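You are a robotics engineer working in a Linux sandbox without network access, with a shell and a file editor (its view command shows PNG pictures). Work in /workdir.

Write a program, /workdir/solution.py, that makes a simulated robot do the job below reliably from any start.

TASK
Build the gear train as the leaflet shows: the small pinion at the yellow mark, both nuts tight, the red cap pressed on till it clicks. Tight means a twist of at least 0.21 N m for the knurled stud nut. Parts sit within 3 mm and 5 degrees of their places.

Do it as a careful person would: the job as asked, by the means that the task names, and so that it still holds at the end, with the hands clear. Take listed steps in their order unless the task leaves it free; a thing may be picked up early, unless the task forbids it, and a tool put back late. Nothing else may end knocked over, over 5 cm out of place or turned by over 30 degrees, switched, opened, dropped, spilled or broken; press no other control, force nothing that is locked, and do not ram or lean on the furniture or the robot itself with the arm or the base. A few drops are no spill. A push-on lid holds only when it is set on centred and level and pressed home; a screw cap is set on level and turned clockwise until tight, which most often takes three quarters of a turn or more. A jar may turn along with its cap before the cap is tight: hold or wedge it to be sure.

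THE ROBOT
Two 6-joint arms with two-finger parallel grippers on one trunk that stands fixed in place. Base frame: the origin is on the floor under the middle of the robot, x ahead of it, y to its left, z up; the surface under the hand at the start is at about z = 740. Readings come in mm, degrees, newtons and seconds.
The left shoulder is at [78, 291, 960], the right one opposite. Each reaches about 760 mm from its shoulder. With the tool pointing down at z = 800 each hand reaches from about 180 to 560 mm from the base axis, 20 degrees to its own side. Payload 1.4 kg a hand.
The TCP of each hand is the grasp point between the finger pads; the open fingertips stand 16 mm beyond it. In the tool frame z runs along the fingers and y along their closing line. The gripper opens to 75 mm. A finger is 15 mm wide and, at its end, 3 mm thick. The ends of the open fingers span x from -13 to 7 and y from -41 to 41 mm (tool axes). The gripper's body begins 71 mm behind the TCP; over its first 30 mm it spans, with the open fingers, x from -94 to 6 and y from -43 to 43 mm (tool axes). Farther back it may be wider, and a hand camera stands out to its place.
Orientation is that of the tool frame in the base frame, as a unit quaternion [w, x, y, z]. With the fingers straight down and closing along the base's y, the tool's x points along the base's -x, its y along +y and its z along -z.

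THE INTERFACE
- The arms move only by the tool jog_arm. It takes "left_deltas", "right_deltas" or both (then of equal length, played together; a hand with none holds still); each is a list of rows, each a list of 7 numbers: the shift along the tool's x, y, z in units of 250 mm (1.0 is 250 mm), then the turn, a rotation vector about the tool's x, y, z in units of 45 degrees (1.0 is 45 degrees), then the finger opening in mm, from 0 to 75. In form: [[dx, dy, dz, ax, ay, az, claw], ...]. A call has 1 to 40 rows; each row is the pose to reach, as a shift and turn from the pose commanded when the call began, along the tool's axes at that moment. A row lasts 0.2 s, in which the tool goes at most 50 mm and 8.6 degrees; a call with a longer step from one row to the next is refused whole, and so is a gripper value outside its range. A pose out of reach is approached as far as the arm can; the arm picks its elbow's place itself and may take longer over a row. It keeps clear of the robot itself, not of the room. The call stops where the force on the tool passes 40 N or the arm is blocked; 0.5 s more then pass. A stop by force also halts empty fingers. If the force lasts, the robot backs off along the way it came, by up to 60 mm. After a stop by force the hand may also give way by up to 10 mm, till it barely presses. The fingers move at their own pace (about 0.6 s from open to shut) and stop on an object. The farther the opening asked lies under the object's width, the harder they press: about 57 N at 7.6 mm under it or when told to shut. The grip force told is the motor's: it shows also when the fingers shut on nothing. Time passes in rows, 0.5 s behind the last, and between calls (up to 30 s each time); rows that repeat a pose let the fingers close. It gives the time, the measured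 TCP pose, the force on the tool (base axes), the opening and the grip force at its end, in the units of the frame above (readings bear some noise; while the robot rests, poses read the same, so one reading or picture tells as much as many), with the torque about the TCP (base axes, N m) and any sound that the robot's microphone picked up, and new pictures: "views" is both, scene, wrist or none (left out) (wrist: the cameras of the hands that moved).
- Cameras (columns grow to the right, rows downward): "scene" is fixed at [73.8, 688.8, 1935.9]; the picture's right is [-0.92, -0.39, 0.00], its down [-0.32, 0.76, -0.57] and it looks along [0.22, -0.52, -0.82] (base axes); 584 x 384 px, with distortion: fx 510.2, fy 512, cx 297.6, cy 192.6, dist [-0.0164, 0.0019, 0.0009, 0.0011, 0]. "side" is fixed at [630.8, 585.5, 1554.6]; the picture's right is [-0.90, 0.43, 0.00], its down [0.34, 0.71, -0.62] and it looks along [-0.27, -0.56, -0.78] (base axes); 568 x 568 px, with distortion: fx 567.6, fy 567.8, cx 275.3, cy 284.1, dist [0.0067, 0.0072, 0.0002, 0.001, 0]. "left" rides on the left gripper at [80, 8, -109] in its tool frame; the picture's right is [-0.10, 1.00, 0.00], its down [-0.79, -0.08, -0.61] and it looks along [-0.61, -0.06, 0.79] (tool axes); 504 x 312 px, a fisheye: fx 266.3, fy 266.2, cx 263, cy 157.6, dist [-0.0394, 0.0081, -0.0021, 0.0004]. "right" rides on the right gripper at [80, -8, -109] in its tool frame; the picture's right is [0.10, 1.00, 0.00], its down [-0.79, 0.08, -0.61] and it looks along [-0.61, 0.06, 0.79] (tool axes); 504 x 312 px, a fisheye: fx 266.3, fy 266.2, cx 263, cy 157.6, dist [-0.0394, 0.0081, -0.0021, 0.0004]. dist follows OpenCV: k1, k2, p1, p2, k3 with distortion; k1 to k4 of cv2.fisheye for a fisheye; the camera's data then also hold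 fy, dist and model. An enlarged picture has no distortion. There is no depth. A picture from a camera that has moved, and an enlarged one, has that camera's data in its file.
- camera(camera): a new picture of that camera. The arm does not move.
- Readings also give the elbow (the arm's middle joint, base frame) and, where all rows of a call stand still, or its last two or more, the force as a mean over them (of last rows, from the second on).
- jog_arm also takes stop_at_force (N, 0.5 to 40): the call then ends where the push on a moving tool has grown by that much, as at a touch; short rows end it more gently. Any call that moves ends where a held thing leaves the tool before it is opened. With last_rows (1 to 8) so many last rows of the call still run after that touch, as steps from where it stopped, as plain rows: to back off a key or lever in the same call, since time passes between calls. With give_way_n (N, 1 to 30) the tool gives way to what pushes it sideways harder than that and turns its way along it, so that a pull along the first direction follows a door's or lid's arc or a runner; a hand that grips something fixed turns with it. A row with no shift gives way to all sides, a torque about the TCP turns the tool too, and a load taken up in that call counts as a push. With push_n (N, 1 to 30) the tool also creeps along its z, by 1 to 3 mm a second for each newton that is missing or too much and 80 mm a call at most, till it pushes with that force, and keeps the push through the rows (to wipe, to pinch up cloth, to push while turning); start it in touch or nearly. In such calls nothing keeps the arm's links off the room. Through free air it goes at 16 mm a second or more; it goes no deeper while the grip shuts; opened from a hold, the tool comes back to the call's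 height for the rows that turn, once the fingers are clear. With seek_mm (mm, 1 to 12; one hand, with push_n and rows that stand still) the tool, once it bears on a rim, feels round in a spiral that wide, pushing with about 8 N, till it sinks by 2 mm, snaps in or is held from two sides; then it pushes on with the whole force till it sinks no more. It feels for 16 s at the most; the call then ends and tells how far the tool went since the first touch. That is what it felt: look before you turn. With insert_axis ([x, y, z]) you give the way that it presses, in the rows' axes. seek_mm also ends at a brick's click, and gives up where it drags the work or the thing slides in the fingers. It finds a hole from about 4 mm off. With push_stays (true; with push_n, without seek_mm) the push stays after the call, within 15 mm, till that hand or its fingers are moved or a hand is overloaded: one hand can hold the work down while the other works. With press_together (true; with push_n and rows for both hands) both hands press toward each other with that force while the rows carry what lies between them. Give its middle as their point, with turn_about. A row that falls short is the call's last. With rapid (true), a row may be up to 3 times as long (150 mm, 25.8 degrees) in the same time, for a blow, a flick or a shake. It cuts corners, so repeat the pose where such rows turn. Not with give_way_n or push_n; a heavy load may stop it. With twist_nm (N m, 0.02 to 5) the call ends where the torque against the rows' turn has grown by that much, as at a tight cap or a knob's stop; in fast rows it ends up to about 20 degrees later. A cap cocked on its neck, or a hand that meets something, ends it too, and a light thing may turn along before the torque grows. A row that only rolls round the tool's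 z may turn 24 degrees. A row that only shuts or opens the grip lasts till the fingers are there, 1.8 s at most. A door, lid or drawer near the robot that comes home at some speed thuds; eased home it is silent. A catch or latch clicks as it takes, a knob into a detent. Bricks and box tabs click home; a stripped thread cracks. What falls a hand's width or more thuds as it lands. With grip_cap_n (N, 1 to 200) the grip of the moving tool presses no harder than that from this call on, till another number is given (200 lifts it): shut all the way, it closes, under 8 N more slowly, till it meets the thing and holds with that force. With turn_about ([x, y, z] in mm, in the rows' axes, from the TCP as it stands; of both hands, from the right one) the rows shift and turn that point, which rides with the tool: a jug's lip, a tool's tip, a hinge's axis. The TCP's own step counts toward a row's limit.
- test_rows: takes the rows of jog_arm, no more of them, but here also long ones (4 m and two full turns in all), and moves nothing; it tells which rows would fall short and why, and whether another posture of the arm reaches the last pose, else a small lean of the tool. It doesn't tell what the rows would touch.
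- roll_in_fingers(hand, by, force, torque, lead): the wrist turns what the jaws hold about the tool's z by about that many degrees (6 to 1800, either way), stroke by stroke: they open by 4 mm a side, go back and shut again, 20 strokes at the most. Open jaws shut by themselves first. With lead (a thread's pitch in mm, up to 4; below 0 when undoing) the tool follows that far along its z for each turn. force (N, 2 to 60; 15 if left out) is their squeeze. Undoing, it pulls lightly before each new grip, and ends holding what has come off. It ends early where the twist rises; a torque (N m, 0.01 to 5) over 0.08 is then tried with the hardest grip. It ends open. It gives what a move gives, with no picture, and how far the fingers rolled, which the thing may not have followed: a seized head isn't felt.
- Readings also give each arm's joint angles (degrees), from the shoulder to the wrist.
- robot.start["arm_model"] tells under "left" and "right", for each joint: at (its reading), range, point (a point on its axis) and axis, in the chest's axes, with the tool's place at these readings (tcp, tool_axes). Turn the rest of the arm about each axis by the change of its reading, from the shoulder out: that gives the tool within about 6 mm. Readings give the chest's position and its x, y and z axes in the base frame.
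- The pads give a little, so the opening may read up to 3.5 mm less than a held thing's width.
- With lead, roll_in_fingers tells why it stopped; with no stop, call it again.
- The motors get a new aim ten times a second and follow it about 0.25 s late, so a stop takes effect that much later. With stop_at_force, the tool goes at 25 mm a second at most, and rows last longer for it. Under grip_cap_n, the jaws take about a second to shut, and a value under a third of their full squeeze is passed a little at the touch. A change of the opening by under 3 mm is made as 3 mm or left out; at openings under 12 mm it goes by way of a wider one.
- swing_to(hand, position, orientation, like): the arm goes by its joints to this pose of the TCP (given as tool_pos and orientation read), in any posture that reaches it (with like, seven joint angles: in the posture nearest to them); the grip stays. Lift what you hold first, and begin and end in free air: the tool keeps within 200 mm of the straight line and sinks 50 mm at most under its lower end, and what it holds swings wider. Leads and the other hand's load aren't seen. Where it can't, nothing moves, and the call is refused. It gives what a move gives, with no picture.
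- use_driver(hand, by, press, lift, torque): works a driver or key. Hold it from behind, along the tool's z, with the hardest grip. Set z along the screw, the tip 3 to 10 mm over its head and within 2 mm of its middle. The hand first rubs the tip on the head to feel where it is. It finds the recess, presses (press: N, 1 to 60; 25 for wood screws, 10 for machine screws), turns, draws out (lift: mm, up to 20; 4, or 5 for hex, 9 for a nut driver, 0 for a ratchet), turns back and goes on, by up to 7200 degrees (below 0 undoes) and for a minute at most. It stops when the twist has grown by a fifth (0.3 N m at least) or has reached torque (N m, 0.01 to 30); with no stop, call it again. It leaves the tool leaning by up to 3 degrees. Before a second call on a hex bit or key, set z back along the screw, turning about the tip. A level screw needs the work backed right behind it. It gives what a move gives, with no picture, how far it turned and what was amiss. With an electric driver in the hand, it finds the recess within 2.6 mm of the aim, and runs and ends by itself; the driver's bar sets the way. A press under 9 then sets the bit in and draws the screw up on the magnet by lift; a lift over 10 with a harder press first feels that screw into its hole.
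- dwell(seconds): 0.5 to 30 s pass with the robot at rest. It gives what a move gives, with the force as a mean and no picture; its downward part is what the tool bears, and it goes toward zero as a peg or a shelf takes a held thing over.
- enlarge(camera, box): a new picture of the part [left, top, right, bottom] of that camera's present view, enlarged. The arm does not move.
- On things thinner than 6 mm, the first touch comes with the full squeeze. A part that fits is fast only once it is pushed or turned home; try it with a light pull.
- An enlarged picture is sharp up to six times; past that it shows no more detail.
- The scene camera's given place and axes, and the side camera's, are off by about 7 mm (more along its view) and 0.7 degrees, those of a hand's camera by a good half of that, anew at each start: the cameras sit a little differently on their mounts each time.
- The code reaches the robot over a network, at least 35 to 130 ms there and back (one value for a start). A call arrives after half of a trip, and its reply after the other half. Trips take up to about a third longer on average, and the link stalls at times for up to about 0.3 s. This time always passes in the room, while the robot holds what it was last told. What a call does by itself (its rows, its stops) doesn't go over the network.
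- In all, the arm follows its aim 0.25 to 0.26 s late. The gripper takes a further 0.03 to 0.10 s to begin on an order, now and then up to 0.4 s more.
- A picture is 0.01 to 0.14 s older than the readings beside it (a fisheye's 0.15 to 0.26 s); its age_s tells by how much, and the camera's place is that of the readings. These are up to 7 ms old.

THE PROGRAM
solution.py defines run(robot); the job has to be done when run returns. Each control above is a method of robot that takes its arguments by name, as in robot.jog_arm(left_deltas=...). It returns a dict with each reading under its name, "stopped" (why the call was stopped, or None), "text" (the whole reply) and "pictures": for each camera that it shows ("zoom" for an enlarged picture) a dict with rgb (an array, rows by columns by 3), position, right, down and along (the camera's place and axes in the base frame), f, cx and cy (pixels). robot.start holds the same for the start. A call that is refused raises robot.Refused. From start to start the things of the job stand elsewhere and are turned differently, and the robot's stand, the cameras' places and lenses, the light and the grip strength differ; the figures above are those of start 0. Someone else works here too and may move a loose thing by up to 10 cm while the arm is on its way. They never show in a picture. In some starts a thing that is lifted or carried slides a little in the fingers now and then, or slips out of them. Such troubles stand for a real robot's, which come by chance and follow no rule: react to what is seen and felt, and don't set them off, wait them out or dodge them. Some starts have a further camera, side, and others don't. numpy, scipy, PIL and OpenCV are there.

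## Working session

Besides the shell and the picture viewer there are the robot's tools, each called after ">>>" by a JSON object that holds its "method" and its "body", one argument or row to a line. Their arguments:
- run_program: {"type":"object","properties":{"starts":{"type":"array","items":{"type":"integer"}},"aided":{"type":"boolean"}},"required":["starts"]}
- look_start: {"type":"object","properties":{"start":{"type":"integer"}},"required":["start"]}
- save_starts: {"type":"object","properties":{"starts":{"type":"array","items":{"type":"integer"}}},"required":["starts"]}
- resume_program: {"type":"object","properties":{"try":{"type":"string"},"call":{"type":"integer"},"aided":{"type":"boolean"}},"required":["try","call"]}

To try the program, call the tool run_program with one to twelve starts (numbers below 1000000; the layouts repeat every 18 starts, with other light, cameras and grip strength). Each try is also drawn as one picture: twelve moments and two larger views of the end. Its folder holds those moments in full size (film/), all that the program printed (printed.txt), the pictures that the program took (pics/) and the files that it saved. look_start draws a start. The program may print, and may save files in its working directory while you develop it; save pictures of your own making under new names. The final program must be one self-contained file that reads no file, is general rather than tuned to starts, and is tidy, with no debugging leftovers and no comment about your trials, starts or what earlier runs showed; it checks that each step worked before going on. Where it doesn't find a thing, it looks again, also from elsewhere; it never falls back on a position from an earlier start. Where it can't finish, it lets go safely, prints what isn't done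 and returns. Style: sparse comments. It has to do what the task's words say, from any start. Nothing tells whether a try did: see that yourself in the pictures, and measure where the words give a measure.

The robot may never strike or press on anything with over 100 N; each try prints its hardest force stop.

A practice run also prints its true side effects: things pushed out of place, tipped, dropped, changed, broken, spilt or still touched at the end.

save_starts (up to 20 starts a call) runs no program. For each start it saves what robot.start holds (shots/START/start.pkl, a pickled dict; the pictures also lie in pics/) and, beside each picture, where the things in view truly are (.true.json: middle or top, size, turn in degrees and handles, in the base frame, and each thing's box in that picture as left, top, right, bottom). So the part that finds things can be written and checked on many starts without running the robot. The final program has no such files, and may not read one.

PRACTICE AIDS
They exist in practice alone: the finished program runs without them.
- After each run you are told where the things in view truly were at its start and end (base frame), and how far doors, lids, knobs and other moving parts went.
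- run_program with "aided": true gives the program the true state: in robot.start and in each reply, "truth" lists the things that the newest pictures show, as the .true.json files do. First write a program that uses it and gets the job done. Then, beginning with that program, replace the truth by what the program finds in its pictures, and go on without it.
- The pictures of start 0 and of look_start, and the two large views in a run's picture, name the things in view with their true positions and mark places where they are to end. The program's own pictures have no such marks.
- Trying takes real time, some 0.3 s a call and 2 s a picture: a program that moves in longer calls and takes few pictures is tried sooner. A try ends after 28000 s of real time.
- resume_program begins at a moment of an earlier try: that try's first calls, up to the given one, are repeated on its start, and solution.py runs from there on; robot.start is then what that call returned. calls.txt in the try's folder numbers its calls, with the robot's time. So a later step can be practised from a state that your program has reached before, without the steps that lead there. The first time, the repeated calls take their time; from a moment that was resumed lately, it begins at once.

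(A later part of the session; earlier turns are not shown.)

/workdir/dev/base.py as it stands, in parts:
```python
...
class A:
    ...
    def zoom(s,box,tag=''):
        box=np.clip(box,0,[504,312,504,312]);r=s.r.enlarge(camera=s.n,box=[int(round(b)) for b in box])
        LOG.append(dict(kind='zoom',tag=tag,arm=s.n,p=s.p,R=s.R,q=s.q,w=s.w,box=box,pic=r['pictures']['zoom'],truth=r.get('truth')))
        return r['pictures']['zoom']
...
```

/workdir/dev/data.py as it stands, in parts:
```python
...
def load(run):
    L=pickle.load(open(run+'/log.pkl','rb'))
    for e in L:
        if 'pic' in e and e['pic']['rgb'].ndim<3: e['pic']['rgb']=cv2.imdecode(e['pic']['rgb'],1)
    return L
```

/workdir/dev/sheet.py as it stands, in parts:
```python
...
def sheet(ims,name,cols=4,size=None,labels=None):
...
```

>>> {"method": "run_program", "body": {
  "starts": [204,205,206,207,208,209,210,211,212,213,214,215]
}}

```text
start 204: the program ran to its end; ended at 1289 s after 587 calls; force stops 0; side effects: none; picture: runs/041_start204/film.png
truly, at the start (base frame, mm): bronze gear bush middle [303.0, 20.0, 761.0], turned -160.0 degrees; bronze gear bush middle [303.0, -63.0, 761.0], turned -40.0 degrees; bronze gear bush middle [470.0, 272.0, 761.0], turned -143.0 degrees; small pinion middle [471.0, 169.0, 746.0], turned -76.0 degrees; short spacer middle [382.0, 192.0, 746.0], turned -29.0 degrees; long spacer middle [514.0, -31.0, 752.0], turned -44.0 degrees; double gear middle [382.0, -297.0, 758.0], turned 83.0 degrees; brass gear middle [321.0, -409.0, 752.0], turned -77.0 degrees; orange tie bar middle [401.0, -198.0, 745.0], turned 9.0 degrees; knurled stud nut middle [317.0, 183.0, 749.0], turned -175.0 degrees; knurled stud nut middle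 [536.0, 313.0, 749.0], turned 130.0 degrees; red dust cap middle [520.0, -113.0, 748.0], turned 122.0 degrees; green gear quadrant middle [405.0, 0.0, 784.0], turned -90.0 degrees
truly, at the end (base frame, mm): bronze gear bush middle [405.0, -52.0, 783.0], turned -173.0 degrees; bronze gear bush middle [405.0, 0.0, 783.0], turned -53.0 degrees; bronze gear bush middle [405.0, 52.0, 783.0], turned -168.0 degrees; small pinion middle [405.0, 52.0, 772.0], turned -118.0 degrees; short spacer middle [405.0, -52.0, 772.0], turned -54.0 degrees; long spacer middle [405.0, 52.0, 790.0], turned -58.0 degrees; double gear middle [405.0, 0.0, 784.0], turned 169.0 degrees; brass gear middle [405.0, -52.0, 791.0], turned 10.0 degrees; orange tie bar middle [405.0, 0.0, 809.0], turned -90.0 degrees; knurled stud nut middle [405.0, -52.0, 823.0], turned 157.0 degrees; knurled stud nut middle [405.0, 52.0, 823.0], turned 80.0 degrees; red dust cap middle [405.0, 0.0, 822.0], turned 133.0 degrees
The gear train is built.

start 205: the program ran to its end; ended at 1225 s after 551 calls; force stops 0; side effects: none; picture: runs/041_start205/film.png
truly, at the start (base frame, mm): bronze gear bush middle [291.0, 208.0, 761.0], turned 48.0 degrees; bronze gear bush middle [499.0, -26.0, 761.0], turned 132.0 degrees; bronze gear bush middle [345.0, 110.0, 761.0], turned -41.0 degrees; small pinion middle [456.0, 137.0, 746.0], turned -122.0 degrees; short spacer middle [471.0, 331.0, 746.0], turned -138.0 degrees; long spacer middle [263.0, 102.0, 752.0], turned -54.0 degrees; double gear middle [358.0, -267.0, 758.0], turned 170.0 degrees; brass gear middle [315.0, -385.0, 752.0], turned -135.0 degrees; orange tie bar middle [472.0, -270.0, 745.0], turned 71.0 degrees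; knurled stud nut middle [519.0, 208.0, 749.0], turned 149.0 degrees; knurled stud nut middle [547.0, 292.0, 749.0], turned -76.0 degrees; red dust cap middle [468.0, -400.0, 748.0], turned -1.0 degrees; green gear quadrant middle [405.0, -50.0, 784.0], turned -90.0 degrees; leaflet middle [685.0, -61.0, 873.0], turned -91.0 degrees
truly, at the end (base frame, mm): bronze gear bush middle [405.0, -102.0, 783.0], turned 38.0 degrees; bronze gear bush middle [405.0, 2.0, 783.0], turned 144.0 degrees; bronze gear bush middle [405.0, -50.0, 783.0], turned -45.0 degrees; small pinion middle [404.0, 2.0, 772.0], turned -151.0 degrees; short spacer middle [405.0, -102.0, 772.0], turned 161.0 degrees; long spacer middle [405.0, 2.0, 790.0], turned -62.0 degrees; double gear middle [405.0, -50.0, 784.0], turned -125.0 degrees; brass gear middle [405.0, -102.0, 791.0], turned -50.0 degrees; orange tie bar middle [405.0, -50.0, 809.0], turned -90.0 degrees; knurled stud nut middle [405.0, 2.0, 823.0], turned 100.0 degrees; knurled stud nut middle [405.0, -102.0, 823.0], turned -148.0 degrees; red dust cap middle [405.0, -50.0, 822.0], turned 45.0 degrees; green gear quadrant middle [405.0, -50.0, 784.0], turned -90.0 degrees
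The gear train is built.

start 206: the program ran to its end; ended at 1286 s after 563 calls; force stops 0; side effects: none; picture: runs/041_start206/film.png
truly, at the start (base frame, mm): bronze gear bush middle [319.0, 402.0, 761.0], turned 88.0 degrees; bronze gear bush middle [214.0, 131.0, 761.0], turned 35.0 degrees; bronze gear bush middle [674.0, 126.0, 761.0], turned 169.0 degrees; small pinion middle [286.0, 147.0, 746.0], turned -53.0 degrees; short spacer middle [380.0, 125.0, 746.0], turned -87.0 degrees; long spacer middle [463.0, 32.0, 752.0], turned 82.0 degrees; double gear middle [338.0, -235.0, 758.0], turned 72.0 degrees; brass gear middle [395.0, -455.0, 752.0], turned 72.0 degrees; orange tie bar middle [217.0, -110.0, 745.0], turned -101.0 degrees; knurled stud nut middle [531.0, 137.0, 749.0], turned -11.0 degrees; knurled stud nut middle [397.0, 240.0, 749.0], turned 49.0 degrees; red dust cap middle [530.0, -108.0, 748.0], turned -102.0 degrees; green gear quadrant middle [355.0, -50.0, 784.0], turned -90.0 degrees; leaflet middle [667.0, -134.0, 873.0], turned -92.0 degrees
truly, at the end (base frame, mm): bronze gear bush middle [355.0, 2.0, 783.0], turned 19.0 degrees; bronze gear bush middle [355.0, -50.0, 783.0], turned -99.0 degrees; bronze gear bush middle [355.0, -102.0, 783.0], turned 180.0 degrees; small pinion middle [355.0, 2.0, 772.0], turned -79.0 degrees; short spacer middle [355.0, -102.0, 772.0], turned -111.0 degrees; long spacer middle [355.0, 2.0, 790.0], turned 90.0 degrees; double gear middle [355.0, -50.0, 784.0], turned 122.0 degrees; brass gear middle [355.0, -102.0, 791.0], turned 160.0 degrees; orange tie bar middle [355.0, -50.0, 809.0], turned -90.0 degrees; knurled stud nut middle [355.0, -102.0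, 823.0], turned -61.0 degrees; knurled stud nut middle [355.0, 2.0, 823.0], turned 0.0 degrees; red dust cap middle [355.0, -50.0, 822.0], turned -68.0 degrees; green gear quadrant middle [355.0, -50.0, 784.0], turned -90.0 degrees
fitting the long spacer: the long spacer is not where it was seen
The gear train is built.

start 207: the program ran to its end; ended at 1339 s after 618 calls; force stops 0; side effects: none; picture: runs/041_start207/film.png
truly, at the start (base frame, mm): bronze gear bush middle [474.0, 134.0, 761.0], turned -131.0 degrees; bronze gear bush middle [282.0, 176.0, 761.0], turned 96.0 degrees; bronze gear bush middle [213.0, -20.0, 761.0], turned -157.0 degrees; small pinion middle [307.0, 66.0, 746.0], turned 16.0 degrees; short spacer middle [307.0, 130.0, 746.0], turned -16.0 degrees; long spacer middle [440.0, -98.0, 752.0], turned 43.0 degrees; double gear middle [234.0, -193.0, 758.0], turned -96.0 degrees; brass gear middle [338.0, -401.0, 752.0], turned -162.0 degrees; orange tie bar middle [475.0, -392.0, 745.0], turned 152.0 degrees; knurled stud nut middle [470.0, 43.0, 749.0], turned -14.0 degrees; knurled stud nut middle [483.0, 308.0, 749.0], turned -171.0 degrees; red dust cap middle [452.0, -160.0, 748.0], turned 125.0 degrees; green gear quadrant middle [355.0, -100.0, 784.0], turned -90.0 degrees; leaflet middle [677.0, -159.0, 873.0], turned -84.0 degrees
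truly, at the end (base frame, mm): bronze gear bush middle [355.0, -48.0, 783.0], turned -165.0 degrees; bronze gear bush middle [355.0, -100.0, 783.0], turned 65.0 degrees; bronze gear bush middle [355.0, -152.0, 783.0], turned -83.0 degrees; small pinion middle [356.0, -48.0, 772.0], turned 14.0 degrees; short spacer middle [355.0, -152.0, 772.0], turned -53.0 degrees; long spacer middle [355.0, -48.0, 790.0], turned 93.0 degrees; double gear middle [355.0, -100.0, 784.0], turned -121.0 degrees; brass gear middle [355.0, -152.0, 791.0], turned -81.0 degrees; orange tie bar middle [355.0, -100.0, 809.0], turned -90.0 degrees; knurled stud nut middle [355.0, -152.0, 823.0], turned -55.0 degrees; knurled stud nut middle [355.0, -48.0, 823.0], turned 117.0 degrees; red dust cap middle [355.0, -100.0, 822.0], turned 136.0 degrees; green gear quadrant middle [355.0, -100.0, 784.0], turned -90.0 degrees; leaflet middle [677.0, -159.0, 873.0], turned -84.0 degrees
fitting the bush: the bush is not where it was seen
The gear train is built.

start 208: the program ran to its end; ended at 1259 s after 571 calls; force stops 0; side effects: none; picture: runs/041_start208/film.png
truly, at the start (base frame, mm): bronze gear bush middle [296.0, -25.0, 761.0], turned -29.0 degrees; bronze gear bush middle [275.0, -123.0, 761.0], turned -170.0 degrees; bronze gear bush middle [277.0, 83.0, 761.0], turned 47.0 degrees; small pinion middle [527.0, 75.0, 746.0], turned -16.0 degrees; short spacer middle [505.0, 145.0, 746.0], turned 47.0 degrees; long spacer middle [283.0, 216.0, 752.0], turned 170.0 degrees; double gear middle [396.0, -327.0, 758.0], turned -169.0 degrees; brass gear middle [328.0, -458.0, 752.0], turned -168.0 degrees; orange tie bar middle [514.0, -321.0,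 745.0], turned 136.0 degrees; knurled stud nut middle [512.0, -70.0, 749.0], turned -166.0 degrees; knurled stud nut middle [611.0, 152.0, 749.0], turned -79.0 degrees; red dust cap middle [513.0, -133.0, 748.0], turned -46.0 degrees; green gear quadrant middle [405.0, -100.0, 784.0], turned -90.0 degrees
truly, at the end (base frame, mm): bronze gear bush middle [405.0, -100.0, 783.0], turned -39.0 degrees; bronze gear bush middle [405.0, -48.0, 783.0], turned 166.0 degrees; bronze gear bush middle [405.0, -152.0, 783.0], turned 8.0 degrees; small pinion middle [405.0, -48.0, 772.0], turned -48.0 degrees; short spacer middle [405.0, -152.0, 772.0], turned 9.0 degrees; long spacer middle [405.0, -48.0, 790.0], turned 155.0 degrees; double gear middle [406.0, -100.0, 784.0], turned -101.0 degrees; brass gear middle [405.0, -152.0, 791.0], turned -80.0 degrees; orange tie bar middle [405.0, -100.0, 809.0], turned -90.0 degrees; knurled stud nut middle [405.0, -48.0, 823.0], turned 152.0 degrees; knurled stud nut middle [405.0, -152.0, 823.0], turned -128.0 degrees; red dust cap middle [405.0, -100.0, 822.0], turned -46.0 degrees; green gear quadrant middle [405.0, -100.0, 784.0], turned -90.0 degrees
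The gear train is built.

start 209: the program ran to its end; ended at 1447 s after 648 calls; force stops 0; side effects: none; picture: runs/041_start209/film.png
truly, at the start (base frame, mm): bronze gear bush middle [402.0, 371.0, 761.0], turned 69.0 degrees; bronze gear bush middle [365.0, 64.0, 761.0], turned 50.0 degrees; bronze gear bush middle [383.0, 297.0, 761.0], turned -13.0 degrees; small pinion middle [476.0, 156.0, 746.0], turned 83.0 degrees; short spacer middle [489.0, 331.0, 746.0], turned 17.0 degrees; long spacer middle [608.0, 244.0, 752.0], turned 102.0 degrees; double gear middle [391.0, -122.0, 758.0], turned 4.0 degrees; brass gear middle [459.0, -400.0, 752.0], turned -104.0 degrees; orange tie bar middle [624.0, -189.0, 745.0], turned -76.0 degrees; knurled stud nut middle [566.0, 107.0, 749.0], turned -32.0 degrees; knurled stud nut middle [627.0, 102.0, 749.0], turned -177.0 degrees; red dust cap middle [468.0, -319.0, 748.0], turned -174.0 degrees; green gear quadrant middle [505.0, -50.0, 784.0], turned -90.0 degrees
truly, at the end (base frame, mm): bronze gear bush middle [505.0, -102.0, 783.0], turned -10.0 degrees; bronze gear bush middle [505.0, -50.0, 783.0], turned 44.0 degrees; bronze gear bush middle [505.0, 2.0, 783.0], turned -45.0 degrees; small pinion middle [504.0, 3.0, 772.0], turned -16.0 degrees; short spacer middle [505.0, -102.0, 772.0], turned -58.0 degrees; long spacer middle [504.0, 2.0, 790.0], turned 12.0 degrees; double gear middle [505.0, -50.0, 784.0], turned 54.0 degrees; brass gear middle [505.0, -102.0, 791.0], turned -39.0 degrees; orange tie bar middle [505.0, -50.0, 809.0], turned -90.0 degrees; knurled stud nut middle [505.0, 2.0, 823.0], turned -61.0 degrees; knurled stud nut middle [505.0, -102.0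, 823.0], turned 146.0 degrees; red dust cap middle [505.0, -50.0, 822.0], turned -139.0 degrees; green gear quadrant middle [505.0, -50.0, 784.0], turned -90.0 degrees
fitting the bush: the bush is not where it was seen
fitting the tie bar: the tie bar is not where it was seen
The gear train is built.

start 210: the program ran to its end; ended at 1290 s after 590 calls; force stops 0; side effects: none; picture: runs/041_start210/film.png
truly, at the start (base frame, mm): bronze gear bush middle [564.0, 97.0, 761.0], turned 170.0 degrees; bronze gear bush middle [400.0, 381.0, 761.0], turned -96.0 degrees; bronze gear bush middle [352.0, 297.0, 761.0], turned -155.0 degrees; small pinion middle [351.0, 210.0, 746.0], turned -48.0 degrees; short spacer middle [617.0, 328.0, 746.0], turned -137.0 degrees; long spacer middle [511.0, 200.0, 752.0], turned -46.0 degrees; double gear middle [373.0, -235.0, 758.0], turned 90.0 degrees; brass gear middle [430.0, -368.0, 752.0], turned 159.0 degrees; orange tie bar middle [527.0, -202.0, 745.0], turned 90.0 degrees; knurled stud nut middle [599.0, 191.0, 749.0], turned 132.0 degrees; knurled stud nut middle [505.0, 352.0, 749.0], turned -17.0 degrees; red dust cap middle [596.0, -167.0, 748.0], turned -116.0 degrees; green gear quadrant middle [455.0, 50.0, 784.0], turned -90.0 degrees
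truly, at the end (base frame, mm): bronze gear bush middle [455.0, -2.0, 783.0], turned 159.0 degrees; bronze gear bush middle [455.0, 50.0, 783.0], turned -136.0 degrees; bronze gear bush middle [455.0, 102.0, 783.0], turned -179.0 degrees; small pinion middle [454.0, 102.0, 772.0], turned -61.0 degrees; short spacer middle [455.0, -2.0, 772.0], turned 179.0 degrees; long spacer middle [454.0, 102.0, 790.0], turned -121.0 degrees; double gear middle [455.0, 50.0, 784.0], turned 144.0 degrees; brass gear middle [455.0, -2.0, 791.0], turned -139.0 degrees; orange tie bar middle [455.0, 50.0, 809.0], turned -90.0 degrees; knurled stud nut middle [455.0, -2.0, 823.0], turned 94.0 degrees; knurled stud nut middle [455.0, 102.0, 823.0], turned -67.0 degrees; red dust cap middle [455.0, 50.0, 822.0], turned -82.0 degrees; green gear quadrant middle [455.0, 50.0, 784.0], turned -90.0 degrees
The gear train is built.

start 211: the program ran to its end; ended at 1217 s after 546 calls; force stops 0; side effects: none; picture: runs/041_start211/film.png
truly, at the start (base frame, mm): bronze gear bush middle [460.0, 288.0, 761.0], turned 150.0 degrees; bronze gear bush middle [253.0, 132.0, 761.0], turned 161.0 degrees; bronze gear bush middle [224.0, 203.0, 761.0], turned 115.0 degrees; small pinion middle [343.0, 291.0, 746.0], turned 161.0 degrees; short spacer middle [450.0, 234.0, 746.0], turned 137.0 degrees; long spacer middle [435.0, 375.0, 752.0], turned -13.0 degrees; double gear middle [318.0, -107.0, 758.0], turned 176.0 degrees; brass gear middle [279.0, -222.0, 752.0], turned -58.0 degrees; orange tie bar middle [493.0, -36.0, 745.0], turned -79.0 degrees; knurled stud nut middle [532.0, 236.0, 749.0], turned 9.0 degrees; knurled stud nut middle [562.0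, 358.0, 749.0], turned -108.0 degrees; red dust cap middle [407.0, -118.0, 748.0], turned -2.0 degrees; green gear quadrant middle [355.0, 100.0, 784.0], turned -90.0 degrees; leaflet middle [699.0, 80.0, 873.0], turned -98.0 degrees
truly, at the end (base frame, mm): bronze gear bush middle [355.0, 152.0, 783.0], turned 127.0 degrees; bronze gear bush middle [355.0, 100.0, 783.0], turned -165.0 degrees; bronze gear bush middle [355.0, 48.0, 783.0], turned 155.0 degrees; small pinion middle [355.0, 152.0, 772.0], turned 155.0 degrees; short spacer middle [355.0, 48.0, 772.0], turned 99.0 degrees; long spacer middle [355.0, 152.0, 790.0], turned -39.0 degrees; double gear middle [355.0, 100.0, 784.0], turned -163.0 degrees; brass gear middle [355.0, 48.0, 791.0], turned -61.0 degrees; orange tie bar middle [355.0, 100.0, 809.0], turned -90.0 degrees; knurled stud nut middle [355.0, 48.0, 823.0], turned -32.0 degrees; knurled stud nut middle [355.0, 152.0, 823.0], turned -157.0 degrees; red dust cap middle [355.0, 100.0, 822.0], turned 31.0 degrees; green gear quadrant middle [355.0, 100.0, 784.0], turned -90.0 degrees
The gear train is built.

start 212: the program ran to its end; ended at 1238 s after 562 calls; force stops 0; side effects: none; picture: runs/041_start212/film.png
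truly, at the start (base frame, mm): bronze gear bush middle [541.0, 38.0, 761.0], turned 110.0 degrees; bronze gear bush middle [344.0, 462.0, 761.0], turned 111.0 degrees; bronze gear bush middle [502.0, 287.0, 761.0], turned -73.0 degrees; small pinion middle [442.0, 402.0, 746.0], turned -97.0 degrees; short spacer middle [537.0, 374.0, 746.0], turned -24.0 degrees; long spacer middle [503.0, 170.0, 752.0], turned 45.0 degrees; double gear middle [422.0, -105.0, 758.0], turned -118.0 degrees; brass gear middle [366.0, -227.0, 752.0], turned -180.0 degrees; orange tie bar middle [540.0, -251.0, 745.0], turned -113.0 degrees; knurled stud nut middle [423.0, 280.0, 749.0], turned 136.0 degrees; knurled stud nut middle [345.0, 334.0, 749.0], turned -48.0 degrees; red dust cap middle [579.0, -41.0, 748.0], turned -150.0 degrees; green gear quadrant middle [405.0, 100.0, 784.0], turned -90.0 degrees
truly, at the end (base frame, mm): bronze gear bush middle [405.0, 48.0, 783.0], turned 103.0 degrees; bronze gear bush middle [405.0, 100.0, 783.0], turned 32.0 degrees; bronze gear bush middle [405.0, 152.0, 783.0], turned -99.0 degrees; small pinion middle [404.0, 152.0, 772.0], turned -129.0 degrees; short spacer middle [405.0, 48.0, 772.0], turned -87.0 degrees; long spacer middle [404.0, 152.0, 790.0], turned 21.0 degrees; double gear middle [406.0, 100.0, 784.0], turned -85.0 degrees; brass gear middle [405.0, 48.0, 791.0], turned -138.0 degrees; orange tie bar middle [405.0, 100.0, 809.0], turned -90.0 degrees; knurled stud nut middle [405.0, 152.0, 823.0], turned 95.0 degrees; knurled stud nut middle [405.0, 48.0, 823.0], turned -112.0 degrees; red dust cap middle [405.0, 100.0, 822.0], turned -113.0 degrees; green gear quadrant middle [405.0, 100.0, 784.0], turned -90.0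 degrees
The gear train is built.

start 213: the program ran to its end; ended at 1234 s after 554 calls; force stops 0; side effects: none; picture: runs/041_start213/film.png
truly, at the start (base frame, mm): bronze gear bush middle [456.0, 286.0, 761.0], turned 145.0 degrees; bronze gear bush middle [528.0, -8.0, 761.0], turned 88.0 degrees; bronze gear bush middle [540.0, 198.0, 761.0], turned 116.0 degrees; small pinion middle [331.0, 139.0, 746.0], turned -62.0 degrees; short spacer middle [321.0, -57.0, 746.0], turned 31.0 degrees; long spacer middle [329.0, 231.0, 752.0], turned 122.0 degrees; double gear middle [272.0, -224.0, 758.0], turned -164.0 degrees; brass gear middle [358.0, -465.0, 752.0], turned -133.0 degrees; orange tie bar middle [406.0, -261.0, 745.0], turned 95.0 degrees; knurled stud nut middle [484.0, 103.0, 749.0], turned -80.0 degrees; knurled stud nut middle [447.0, 193.0, 749.0], turned -42.0 degrees; red dust cap middle [557.0, -133.0, 748.0], turned 36.0 degrees; green gear quadrant middle [405.0, -50.0, 784.0], turned -90.0 degrees
truly, at the end (base frame, mm): bronze gear bush middle [405.0, 2.0, 783.0], turned 99.0 degrees; bronze gear bush middle [405.0, -102.0, 783.0], turned 86.0 degrees; bronze gear bush middle [405.0, -50.0, 783.0], turned 81.0 degrees; small pinion middle [405.0, 2.0, 772.0], turned -57.0 degrees; short spacer middle [405.0, -102.0, 772.0], turned 50.0 degrees; long spacer middle [405.0, 2.0, 790.0], turned 107.0 degrees; double gear middle [405.0, -50.0, 784.0], turned 170.0 degrees; brass gear middle [405.0, -102.0, 791.0], turned -50.0 degrees; orange tie bar middle [405.0, -50.0, 809.0], turned -90.0 degrees; knurled stud nut middle [405.0, -102.0, 823.0], turned -120.0 degrees; knurled stud nut middle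 [405.0, 2.0, 823.0], turned -92.0 degrees; red dust cap middle [405.0, -50.0, 822.0], turned 57.0 degrees; green gear quadrant middle [405.0, -50.0, 784.0], turned -90.0 degrees
The gear train is built.

start 214: the program ran to its end; ended at 1280 s after 570 calls; force stops 0; side effects: none; picture: runs/041_start214/film.png
truly, at the start (base frame, mm): bronze gear bush middle [346.0, 10.0, 761.0], turned -73.0 degrees; bronze gear bush middle [358.0, 250.0, 761.0], turned -131.0 degrees; bronze gear bush middle [419.0, 280.0, 761.0], turned 105.0 degrees; small pinion middle [567.0, 108.0, 746.0], turned -5.0 degrees; short spacer middle [572.0, -38.0, 746.0], turned 85.0 degrees; long spacer middle [543.0, 39.0, 752.0], turned -106.0 degrees; double gear middle [368.0, -265.0, 758.0], turned 60.0 degrees; brass gear middle [331.0, -419.0, 752.0], turned -5.0 degrees; orange tie bar middle [535.0, -428.0, 745.0], turned -67.0 degrees; knurled stud nut middle [394.0, 168.0, 749.0], turned 165.0 degrees; knurled stud nut middle [525.0, 184.0, 749.0], turned 75.0 degrees; red dust cap middle [582.0, -203.0, 748.0], turned -157.0 degrees; green gear quadrant middle [455.0, -50.0, 784.0], turned -90.0 degrees
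truly, at the end (base frame, mm): bronze gear bush middle [455.0, -50.0, 783.0], turned -87.0 degrees; bronze gear bush middle [455.0, 2.0, 783.0], turned -162.0 degrees; bronze gear bush middle [455.0, -102.0, 783.0], turned 47.0 degrees; small pinion middle [455.0, 2.0, 772.0], turned -62.0 degrees; short spacer middle [455.0, -102.0, 772.0], turned 49.0 degrees; long spacer middle [455.0, 2.0, 790.0], turned -132.0 degrees; double gear middle [456.0, -50.0, 784.0], turned 125.0 degrees; brass gear middle [455.0, -102.0, 791.0], turned 79.0 degrees; orange tie bar middle [455.0, -50.0, 809.0], turned -90.0 degrees; knurled stud nut middle [455.0, -102.0, 823.0], turned 123.0 degrees; knurled stud nut middle [455.0, 2.0, 823.0], turned 35.0 degrees; red dust cap middle [455.0, -50.0, 822.0], turned -135.0 degrees; green gear quadrant middle [455.0, -50.0, 784.0], turned -90.0 degrees
The gear train is built.

start 215: the program ran to its end; ended at 1233 s after 544 calls; force stops 0; side effects: none; picture: runs/041_start215/film.png
truly, at the start (base frame, mm): bronze gear bush middle [310.0, 22.0, 761.0], turned 69.0 degrees; bronze gear bush middle [527.0, -17.0, 761.0], turned 179.0 degrees; bronze gear bush middle [576.0, 86.0, 761.0], turned 155.0 degrees; small pinion middle [350.0, 179.0, 746.0], turned -146.0 degrees; short spacer middle [539.0, 289.0, 746.0], turned -29.0 degrees; long spacer middle [568.0, 171.0, 752.0], turned 44.0 degrees; double gear middle [360.0, -180.0, 758.0], turned 95.0 degrees; brass gear middle [307.0, -304.0, 752.0], turned 106.0 degrees; orange tie bar middle [485.0, -372.0, 745.0], turned -121.0 degrees; knurled stud nut middle [553.0, 33.0, 749.0], turned -164.0 degrees; knurled stud nut middle [516.0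, 189.0, 749.0], turned 21.0 degrees; red dust cap middle [512.0, -232.0, 748.0], turned 34.0 degrees; green gear quadrant middle [405.0, 0.0, 784.0], turned -90.0 degrees; leaflet middle [727.0, -114.0, 873.0], turned -92.0 degrees
truly, at the end (base frame, mm): bronze gear bush middle [405.0, 52.0, 783.0], turned 91.0 degrees; bronze gear bush middle [405.0, 0.0, 783.0], turned -169.0 degrees; bronze gear bush middle [405.0, -52.0, 783.0], turned 125.0 degrees; small pinion middle [405.0, 52.0, 772.0], turned -154.0 degrees; short spacer middle [405.0, -52.0, 772.0], turned -74.0 degrees; long spacer middle [405.0, 52.0, 790.0], turned 10.0 degrees; double gear middle [405.0, 0.0, 784.0], turned 134.0 degrees; brass gear middle [405.0, -52.0, 791.0], turned 145.0 degrees; orange tie bar middle [405.0, 0.0, 809.0], turned -90.0 degrees; knurled stud nut middle [405.0, -52.0, 823.0], turned 151.0 degrees; knurled stud nut middle [405.0, 52.0, 823.0], turned -18.0 degrees; red dust cap middle [405.0, 0.0, 822.0], turned 68.0 degrees
The gear train is built.
```

```bash
cd /workdir && cmp solution.py dev/final_v2.py && ls runs/041_start206 && head -c 900 runs/041_start206/calls.txt; echo; for r in runs/041_*; do echo $r torque=$(grep -ci "torque grew" $r/calls.txt) twist=$(grep -c "twist_nm" $r/calls.txt) click=$(grep -ci "click" $r/calls.txt) thud=$(grep -ci "thud" $r/calls.txt) left=$(grep -ci "left the tool" $r/calls.txt) pics=$(ls $r/pics | wc -l); done
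```

```text
calls.txt
film
film.png
pics
printed.txt
solution.py
1 0.1 s enlarge
2 0.2 s enlarge
3 4.1 s jog_arm
4 4.9 s swing_to
5 9.7 s jog_arm
6 9.7 s enlarge
7 13.1 s jog_arm
8 13.2 s enlarge
9 17.9 s jog_arm
10 17.9 s enlarge
11 24.5 s jog_arm
12 24.6 s enlarge
13 29.6 s jog_arm
14 29.7 s enlarge
15 33.6 s jog_arm
16 33.6 s enlarge
17 38.5 s jog_arm
18 39.3 s swing_to
19 44.9 s jog_arm
20 45.0 s enlarge
21 51.9 s jog_arm
22 51.9 s enlarge
23 57.2 s jog_arm
24 57.3 s enlarge
25 61.7 s jog_arm
26 61.7 s enlarge
27 67.0 s jog_arm
28 67.0 s enlarge
29 73.6 s jog_arm
30 73.6 s enlarge
31 79.6 s jog_arm
32 79.7 s enlarge
33 86.8 s jog_arm
34 86.9 s enlarge
35 92.9 s jog_arm
36 93.0 s enlarge
37 99.0 s jog_arm
38 99.1 s enlarge
39 103.3 s jog_arm
40 108.5 s jog_arm
41 108.5 s enlarge
42 114.9 s jog_arm
43 115.0 s enlarge
44 120.5 s jog_arm
45 120.5 s enlarge
46 127.3 s jog_arm
47 127.4 s enlarge
48 133.4 s jog_arm
49 133.5 s enlarge
50 139.8 s jog_arm
5
runs/041_start204 torque=0 twist=0 click=0 thud=0 left=0 pics=278
runs/041_start205 torque=0 twist=0 click=0 thud=0 left=0 pics=240
runs/041_start206 torque=0 twist=0 click=0 thud=0 left=0 pics=236
runs/041_start207 torque=0 twist=0 click=0 thud=0 left=0 pics=312
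runs/041_start208 torque=0 twist=0 click=0 thud=0 left=0 pics=268
runs/041_start209 torque=0 twist=0 click=0 thud=0 left=0 pics=330
runs/041_start210 torque=0 twist=0 click=0 thud=0 left=0 pics=284
runs/041_start211 torque=0 twist=0 click=0 thud=0 left=0 pics=244
runs/041_start212 torque=0 twist=0 click=0 thud=0 left=0 pics=260
runs/041_start213 torque=0 twist=0 click=0 thud=0 left=0 pics=240
runs/041_start214 torque=0 twist=0 click=0 thud=0 left=0 pics=246
runs/041_start215 torque=0 twist=0 click=0 thud=0 left=0 pics=232
```

View /workdir/runs/041_start209/film.png

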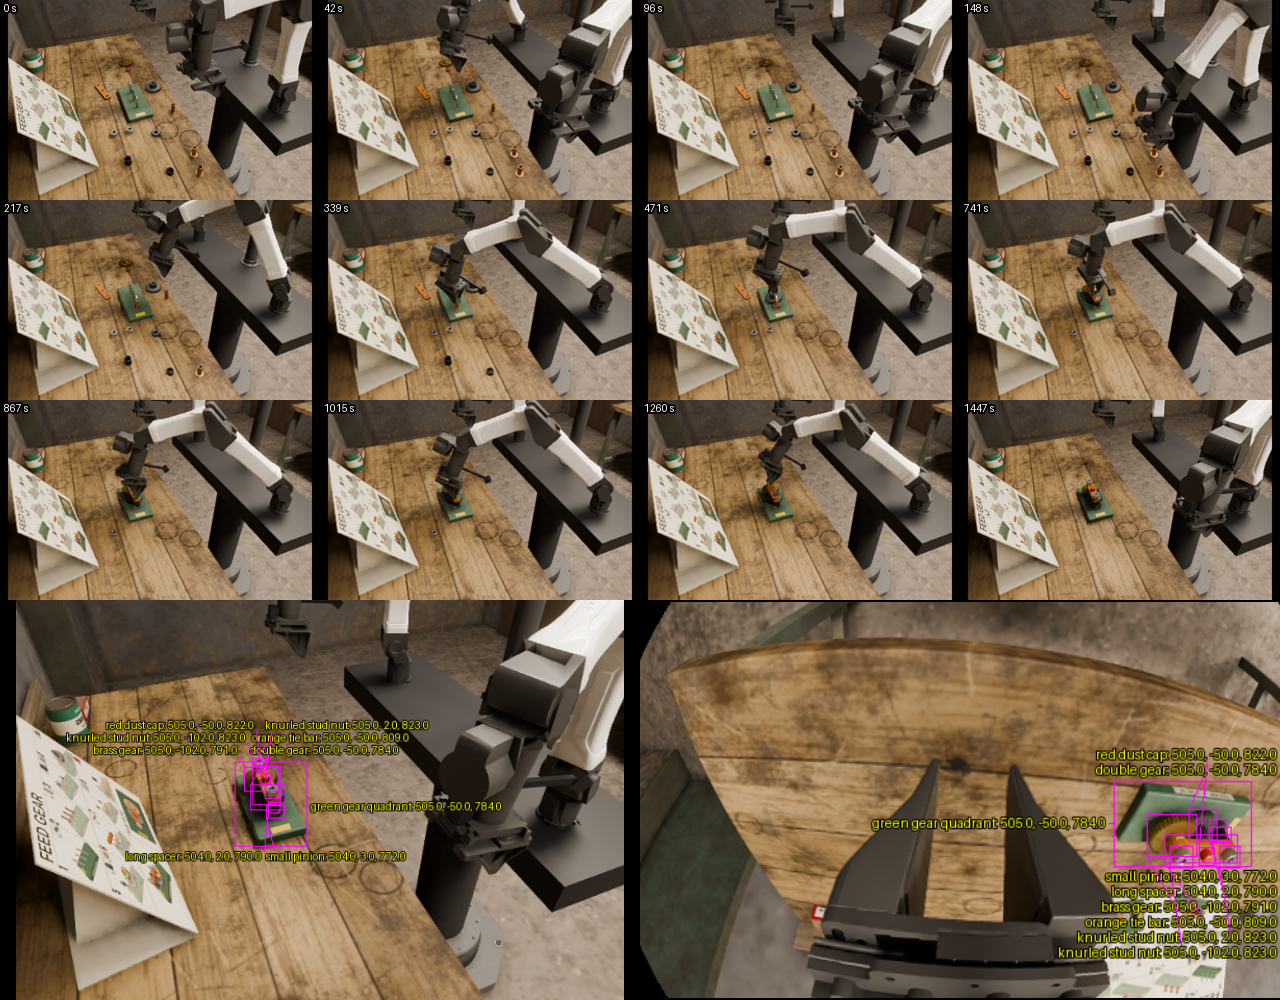

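```bash
cd /workdir && ls runs/041_start206/pics | head -8; ls runs/041_start206/film; cat runs/041_start206/printed.txt; grep -ln "twist_nm\|ramp" dev/x*.py; for f in dev/x[1-9].py dev/x12.py; do echo "== $f $(wc -l < $f)"; head -3 $f; done; cat dev/sheet.py
```

```text
000_left.json
000_left.png
000_right.json
000_right.png
000_scene.json
000_scene.png
000_side.json
000_side.png
00_0s.png
01_45s.png
02_87s.png
03_140s.png
04_205s.png
05_288s.png
06_447s.png
07_620s.png
08_809s.png
09_948s.png
10_1113s.png
11_1286s.png
fitting the long spacer: the long spacer is not where it was seen
The gear train is built.
== dev/x1.py 6
def run(robot):
    b = Bench(robot)
    LOG.append(dict(kind='start', truth=robot.start.get('truth')))
== dev/x2.py 65
def quick(robot):
    b = Job(robot); truth = robot.start['truth']
    LOG.append(dict(kind='start', truth=truth))
== dev/x3.py 44
def quick(robot):
    b = Job(robot); truth = robot.start['truth']
    LOG.append(dict(kind='start', truth=truth))
== dev/x4.py 4
def run(robot):
    b, m = restore(robot, STATE); arm, seat, held, plate = m['arm'], m['seat'], m['held'], m['plate']
    b.screw_down(arm, plate @ seat, held, THREAD)
== dev/x5.py 35
def quick(robot):
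    b = Job(robot); truth = robot.start['truth']
    LOG.append(dict(kind='start', truth=truth))
== dev/x6.py 32
def run(robot):
    b = quick(robot); rng = np.random.default_rng(int(robot.start['left_tool_pos'][0] * 10))
    seat = frame([0, 0, 4], rot(2, -90 * DEG))
== dev/x7.py 16
def run(robot):
    b, m = restore(robot, STATE); arm, seat, held, plate = m['arm'], m['seat'], m['held'], m['plate']
    S = plate @ seat; arm.holding = 28
== dev/x8.py 7
def run(robot):
    b, m = restore(robot, STATE); arm, seat, held, plate, part = m['arm'], m['seat'], m['held'], m['plate'], m['part']
    S = plate @ seat; arm.holding = 28
== dev/x9.py 20
def fresh(robot):
    pics = {}
    for n in ('left', 'right'):
== dev/x12.py 6
def run(robot):
    b, m = restore(robot, STATE); m['part'].lost = True; b.glimpses = []
    for name, stud, z in STEPS[len(b.fitted):][:2]:
import cv2,numpy as np
def sheet(ims,name,cols=4,size=None,labels=None):
    out=[]
    for i,im in enumerate(ims):
        im=np.ascontiguousarray(im)
        if im.ndim==2: im=cv2.cvtColor(im,cv2.COLOR_GRAY2RGB)
        if size: 
            k=size/im.shape[1]; im=cv2.resize(im,None,fx=k,fy=k,interpolation=cv2.INTER_AREA if k<1 else cv2.INTER_CUBIC)
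        im=im[:,:,::-1].copy()
        if labels: cv2.putText(im,str(labels[i]),(4,16),0,0.5,(0,255,255),1,cv2.LINE_AA)
        out.append(im)
    H=max(o.shape[0] for o in out);W=max(o.shape[1] for o in out)
    rows=(len(out)+cols-1)//cols
    S=np.zeros((rows*H,cols*W,3),np.uint8)
    for i,o in enumerate(out): S[i//cols*H:i//cols*H+o.shape[0],i%cols*W:i%cols*W+o.shape[1]]=o
    cv2.imwrite(name,S)
```

```bash
cd /workdir && cat dev/x7.py dev/x8.py; ls runs/041_start206/pics | grep png | tr '\n' ' '; echo; cat runs/041_start206/pics/$(ls runs/041_start206/pics | grep json | sed -n 20p)
```

```text
def run(robot):
    b, m = restore(robot, STATE); arm, seat, held, plate = m['arm'], m['seat'], m['held'], m['plate']
    S = plate @ seat; arm.holding = 28
    b.screw_down(arm, S, held, THREAD)
    tool = lambda a: spun(raised(S, 1), a * DEG) @ inv(held)
    arm.grip(41); arm.resync()
    for k in range(2):
        arm.step([tool(a) for a in (35, 30, 25, 20, 15, 12, 10, 10, 10)[4 * k:]]); arm.learn(tool(10), 0.7)
    out = []
    for a in (9, 8, 7):
        arm.step([tool(a)] * 4); out.append('%.1f:%.2f/%.2f' % (a, heading((inv(S) @ arm.pose @ held)[:, 0]) / DEG, arm.torque))
    print('free', ' '.join(out)); out = []
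    arm.grip(0, SQUEEZE)
    for a in np.arange(7, -9, -0.5):
        arm.step([tool(a)] * 4); out.append('%.1f:%.2f/%.2f' % (a, heading((inv(S) @ arm.pose @ held)[:, 0]) / DEG, arm.torque))
    print('held', ' '.join(out))
def run(robot):
    b, m = restore(robot, STATE); arm, seat, held, plate, part = m['arm'], m['seat'], m['held'], m['plate'], m['part']
    S = plate @ seat; arm.holding = 28
    b.screw_down(arm, S, held, THREAD)
    b.let_go(arm)
    b.see_seated(arm, part, plate, seat)
    print('rise', part.rise)
000_left.png 000_right.png 000_scene.png 000_side.png 001_zoom.png 002_zoom.png 007_zoom.png 009_zoom.png 012_zoom.png 015_zoom.png 018_zoom.png 020_zoom.png 026_zoom.png 029_zoom.png 032_zoom.png 034_zoom.png 037_zoom.png 040_zoom.png 043_zoom.png 046_zoom.png 049_zoom.png 052_zoom.png 056_zoom.png 059_zoom.png 061_zoom.png 064_zoom.png 066_zoom.png 069_zoom.png 072_zoom.png 079_zoom.png 080_zoom.png 087_zoom.png 088_zoom.png 094_zoom.png 101_zoom.png 102_zoom.png 109_zoom.png 110_zoom.png 114_zoom.png 123_zoom.png 124_zoom.png 126_zoom.png 127_zoom.png 130_zoom.png 131_zoom.png 140_zoom.png 141_zoom.png 143_zoom.png 150_zoom.png 151_zoom.png 158_zoom.png 159_zoom.png 161_zoom.png 168_zoom.png 169_zoom.png 171_zoom.png 172_zoom.png 179_zoom.png 180_zoom.png 183_zoom.png 190_zoom.png 191_zoom.png 193_zoom.png 194_zoom.png 204_zoom.png 205_zoom.png 209_zoom.png 212_zoom.png 213_zoom.png 215_zoom.png 219_zoom.png 227_zoom.png 228_zoom.png 230_zoom.png 231_zoom.png 233_zoom.png 234_zoom.png 240_zoom.png 241_zoom.png 244_zoom.png 250_zoom.png 251_zoom.png 253_zoom.png 254_zoom.png 256_zoom.png 257_zoom.png 266_zoom.png 267_zoom.png 269_zoom.png 275_zoom.png 276_zoom.png 278_zoom.png 279_zoom.png 281_zoom.png 282_zoom.png 284_zoom.png 285_zoom.png 291_zoom.png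 292_zoom.png 296_zoom.png 302_zoom.png 303_zoom.png 305_zoom.png 306_zoom.png 438_zoom.png 439_zoom.png 442_zoom.png 450_zoom.png 451_zoom.png 594_zoom.png 595_zoom.png 598_zoom.png 604_zoom.png 605_zoom.png 607_zoom.png 608_zoom.png 617_zoom.png 618_zoom.png 
{"position": [427.6, -356.7, 1015.1], "right": [0.0302, 0.9988, -0.0379], "down": [0.6536, 0.0089, 0.7568], "along": [0.7563, -0.0475, -0.6525], "f": 328.8, "cx": 251.8, "cy": 432.8, "age_s": 0.227}
```

```bash
cd /workdir/dev && cat > t69.py <<'E'
import sys,glob,json,cv2,numpy as np
from sheet import sheet
for run in ('206','207','209'):
    fs=sorted(glob.glob(f'/workdir/runs/041_start{run}/pics/*zoom.json'))
    print(run,' '.join('%s:%d'%(f.split('/')[-1][:3],json.load(open(f))['f']) for f in fs))
E
python t69.py
```

```text
206 001:631 002:631 007:271 009:403 012:388 015:391 018:348 020:349 026:388 029:388 032:349 034:346 037:327 040:329 043:328 046:328 049:327 052:327 056:326 059:330 061:327 064:328 066:328 069:327 072:1065 079:1124 080:437 087:769 088:401 094:986 101:1096 102:334 109:786 110:325 114:968 123:1109 124:245 126:1119 127:245 130:1119 131:245 140:740 141:247 143:1087 150:1444 151:421 158:795 159:390 161:1132 168:1478 169:292 171:1482 172:292 179:777 180:257 183:703 190:800 191:362 193:800 194:359 204:732 205:334 209:1114 212:328 213:1452 215:1450 219:1138 227:1433 228:298 230:1433 231:300 233:1433 234:296 240:878 241:283 244:709 250:821 251:437 253:821 254:435 256:821 257:433 266:784 267:422 269:450 275:413 276:338 278:413 279:339 281:413 282:343 284:413 285:340 291:429 292:349 296:1084 302:1415 303:424 305:1415 306:423 438:1206 439:403 442:1080 450:1415 451:293 594:1218 595:356 598:1173 604:1487 605:346 607:1487 608:347 617:1378 618:378
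207 001:631 002:631 007:272 009:404 012:391 015:389 017:347 020:348 026:389 029:388 032:350 034:349 037:327 040:327 043:328 046:326 049:328 052:328 056:327 059:330 062:327 065:326 067:330 070:328 073:1021 080:1079 081:434 083:1079 084:432 087:1079 088:435 090:1079 091:432 093:1079 094:434 101:746 102:402 105:1024 111:1080 112:365 114:1080 115:361 117:1080 118:362 125:763 126:328 131:914 134:329 135:1248 138:1348 143:959 151:1069 152:251 154:1078 155:248 157:1069 158:250 165:706 166:247 168:1064 175:1372 176:417 178:1357 179:412 181:1357 182:413 184:1357 185:413 188:1357 189:414 191:1357 192:413 198:754 199:381 203:1076 212:1389 213:392 215:1389 216:392 218:1389 219:389 221:1389 222:389 231:753 232:361 234:681 241:775 242:352 244:781 245:350 255:730 256:330 258:1126 265:1374 266:285 268:1374 269:285 271:1374 272:285 278:855 279:273 282:688 289:794 290:425 292:795 293:425 295:795 296:426 299:795 300:425 302:795 303:423 305:795 306:424 314:760 315:415 318:457 325:454 326:343 328:454 329:342 336:456 337:352 340:1049 349:1341 350:420 352:1341 353:420 494:1197 495:407 499:1039 505:1332 506:393 508:1332 509:393 511:1332 512:394 514:1332 515:394 517:1332 518:396 645:1179 646:450 649:1175 655:1467 656:335 658:1482 659:331 661:1482 662:333 673:1341 674:369
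209 001:631 002:631 007:272 009:405 012:392 015:388 017:346 020:348 026:390 029:389 031:349 034:350 037:327 040:328 043:328 046:327 049:329 052:328 056:328 059:327 062:327 065:328 068:328 070:328 073:1032 080:1107 081:411 083:1097 084:410 087:1097 088:412 090:1097 091:411 093:1097 094:409 101:742 102:382 106:1022 111:329 112:1461 115:1160 119:1017 126:1071 127:358 129:1071 130:360 137:765 138:328 141:974 148:1107 149:245 151:1107 152:247 155:1097 156:246 165:726 166:248 168:1061 175:1387 176:403 185:759 186:377 188:1015 195:1433 196:246 198:1448 199:246 208:740 209:248 213:688 219:795 220:357 223:790 224:358 226:795 227:354 237:715 238:326 241:1056 249:1419 250:401 252:1419 253:395 255:1419 256:398 258:1419 259:399 261:1419 262:396 271:849 272:379 275:699 281:803 282:426 284:803 285:427 287:797 288:424 290:803 291:426 293:797 294:423 296:803 297:426 307:797 308:430 310:803 311:428 320:726 321:404 323:515 335:511 338:328 339:618 341:621 344:519 350:520 351:390 353:520 354:387 356:520 357:383 359:520 360:385 366:506 367:385 371:1016 378:1355 379:387 381:1353 382:385 513:1154 514:347 517:944 525:1370 526:245 528:1370 529:245 531:1370 532:244 534:1370 535:245 537:1370 538:245 540:1370 541:244 674:1102 675:281 679:1149 680:387 682:1158 687:1469 688:341 690:1485 691:338 693:1485 694:339 696:1485 697:339 705:1332 706:369
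```

```bash
cd /workdir/dev && python - <<'E'
import cv2
from sheet import sheet
L=[('206',n) for n in (209,212,213,215,219)]+[('207',n) for n in (131,134,135,138,143)]+[('209',n) for n in (106,111,112,115,119)]+[('209',n) for n in (323,338,339,341,344)]
ims=[cv2.imread(f'/workdir/runs/041_start{r}/pics/{n:03d}_zoom.png')[:,:,::-1] for r,n in L]
sheet(ims,'/workdir/pics/a.png',5,size=270,labels=[f'{r}:{n}' for r,n in L])
E
```

```text
(no output)
```

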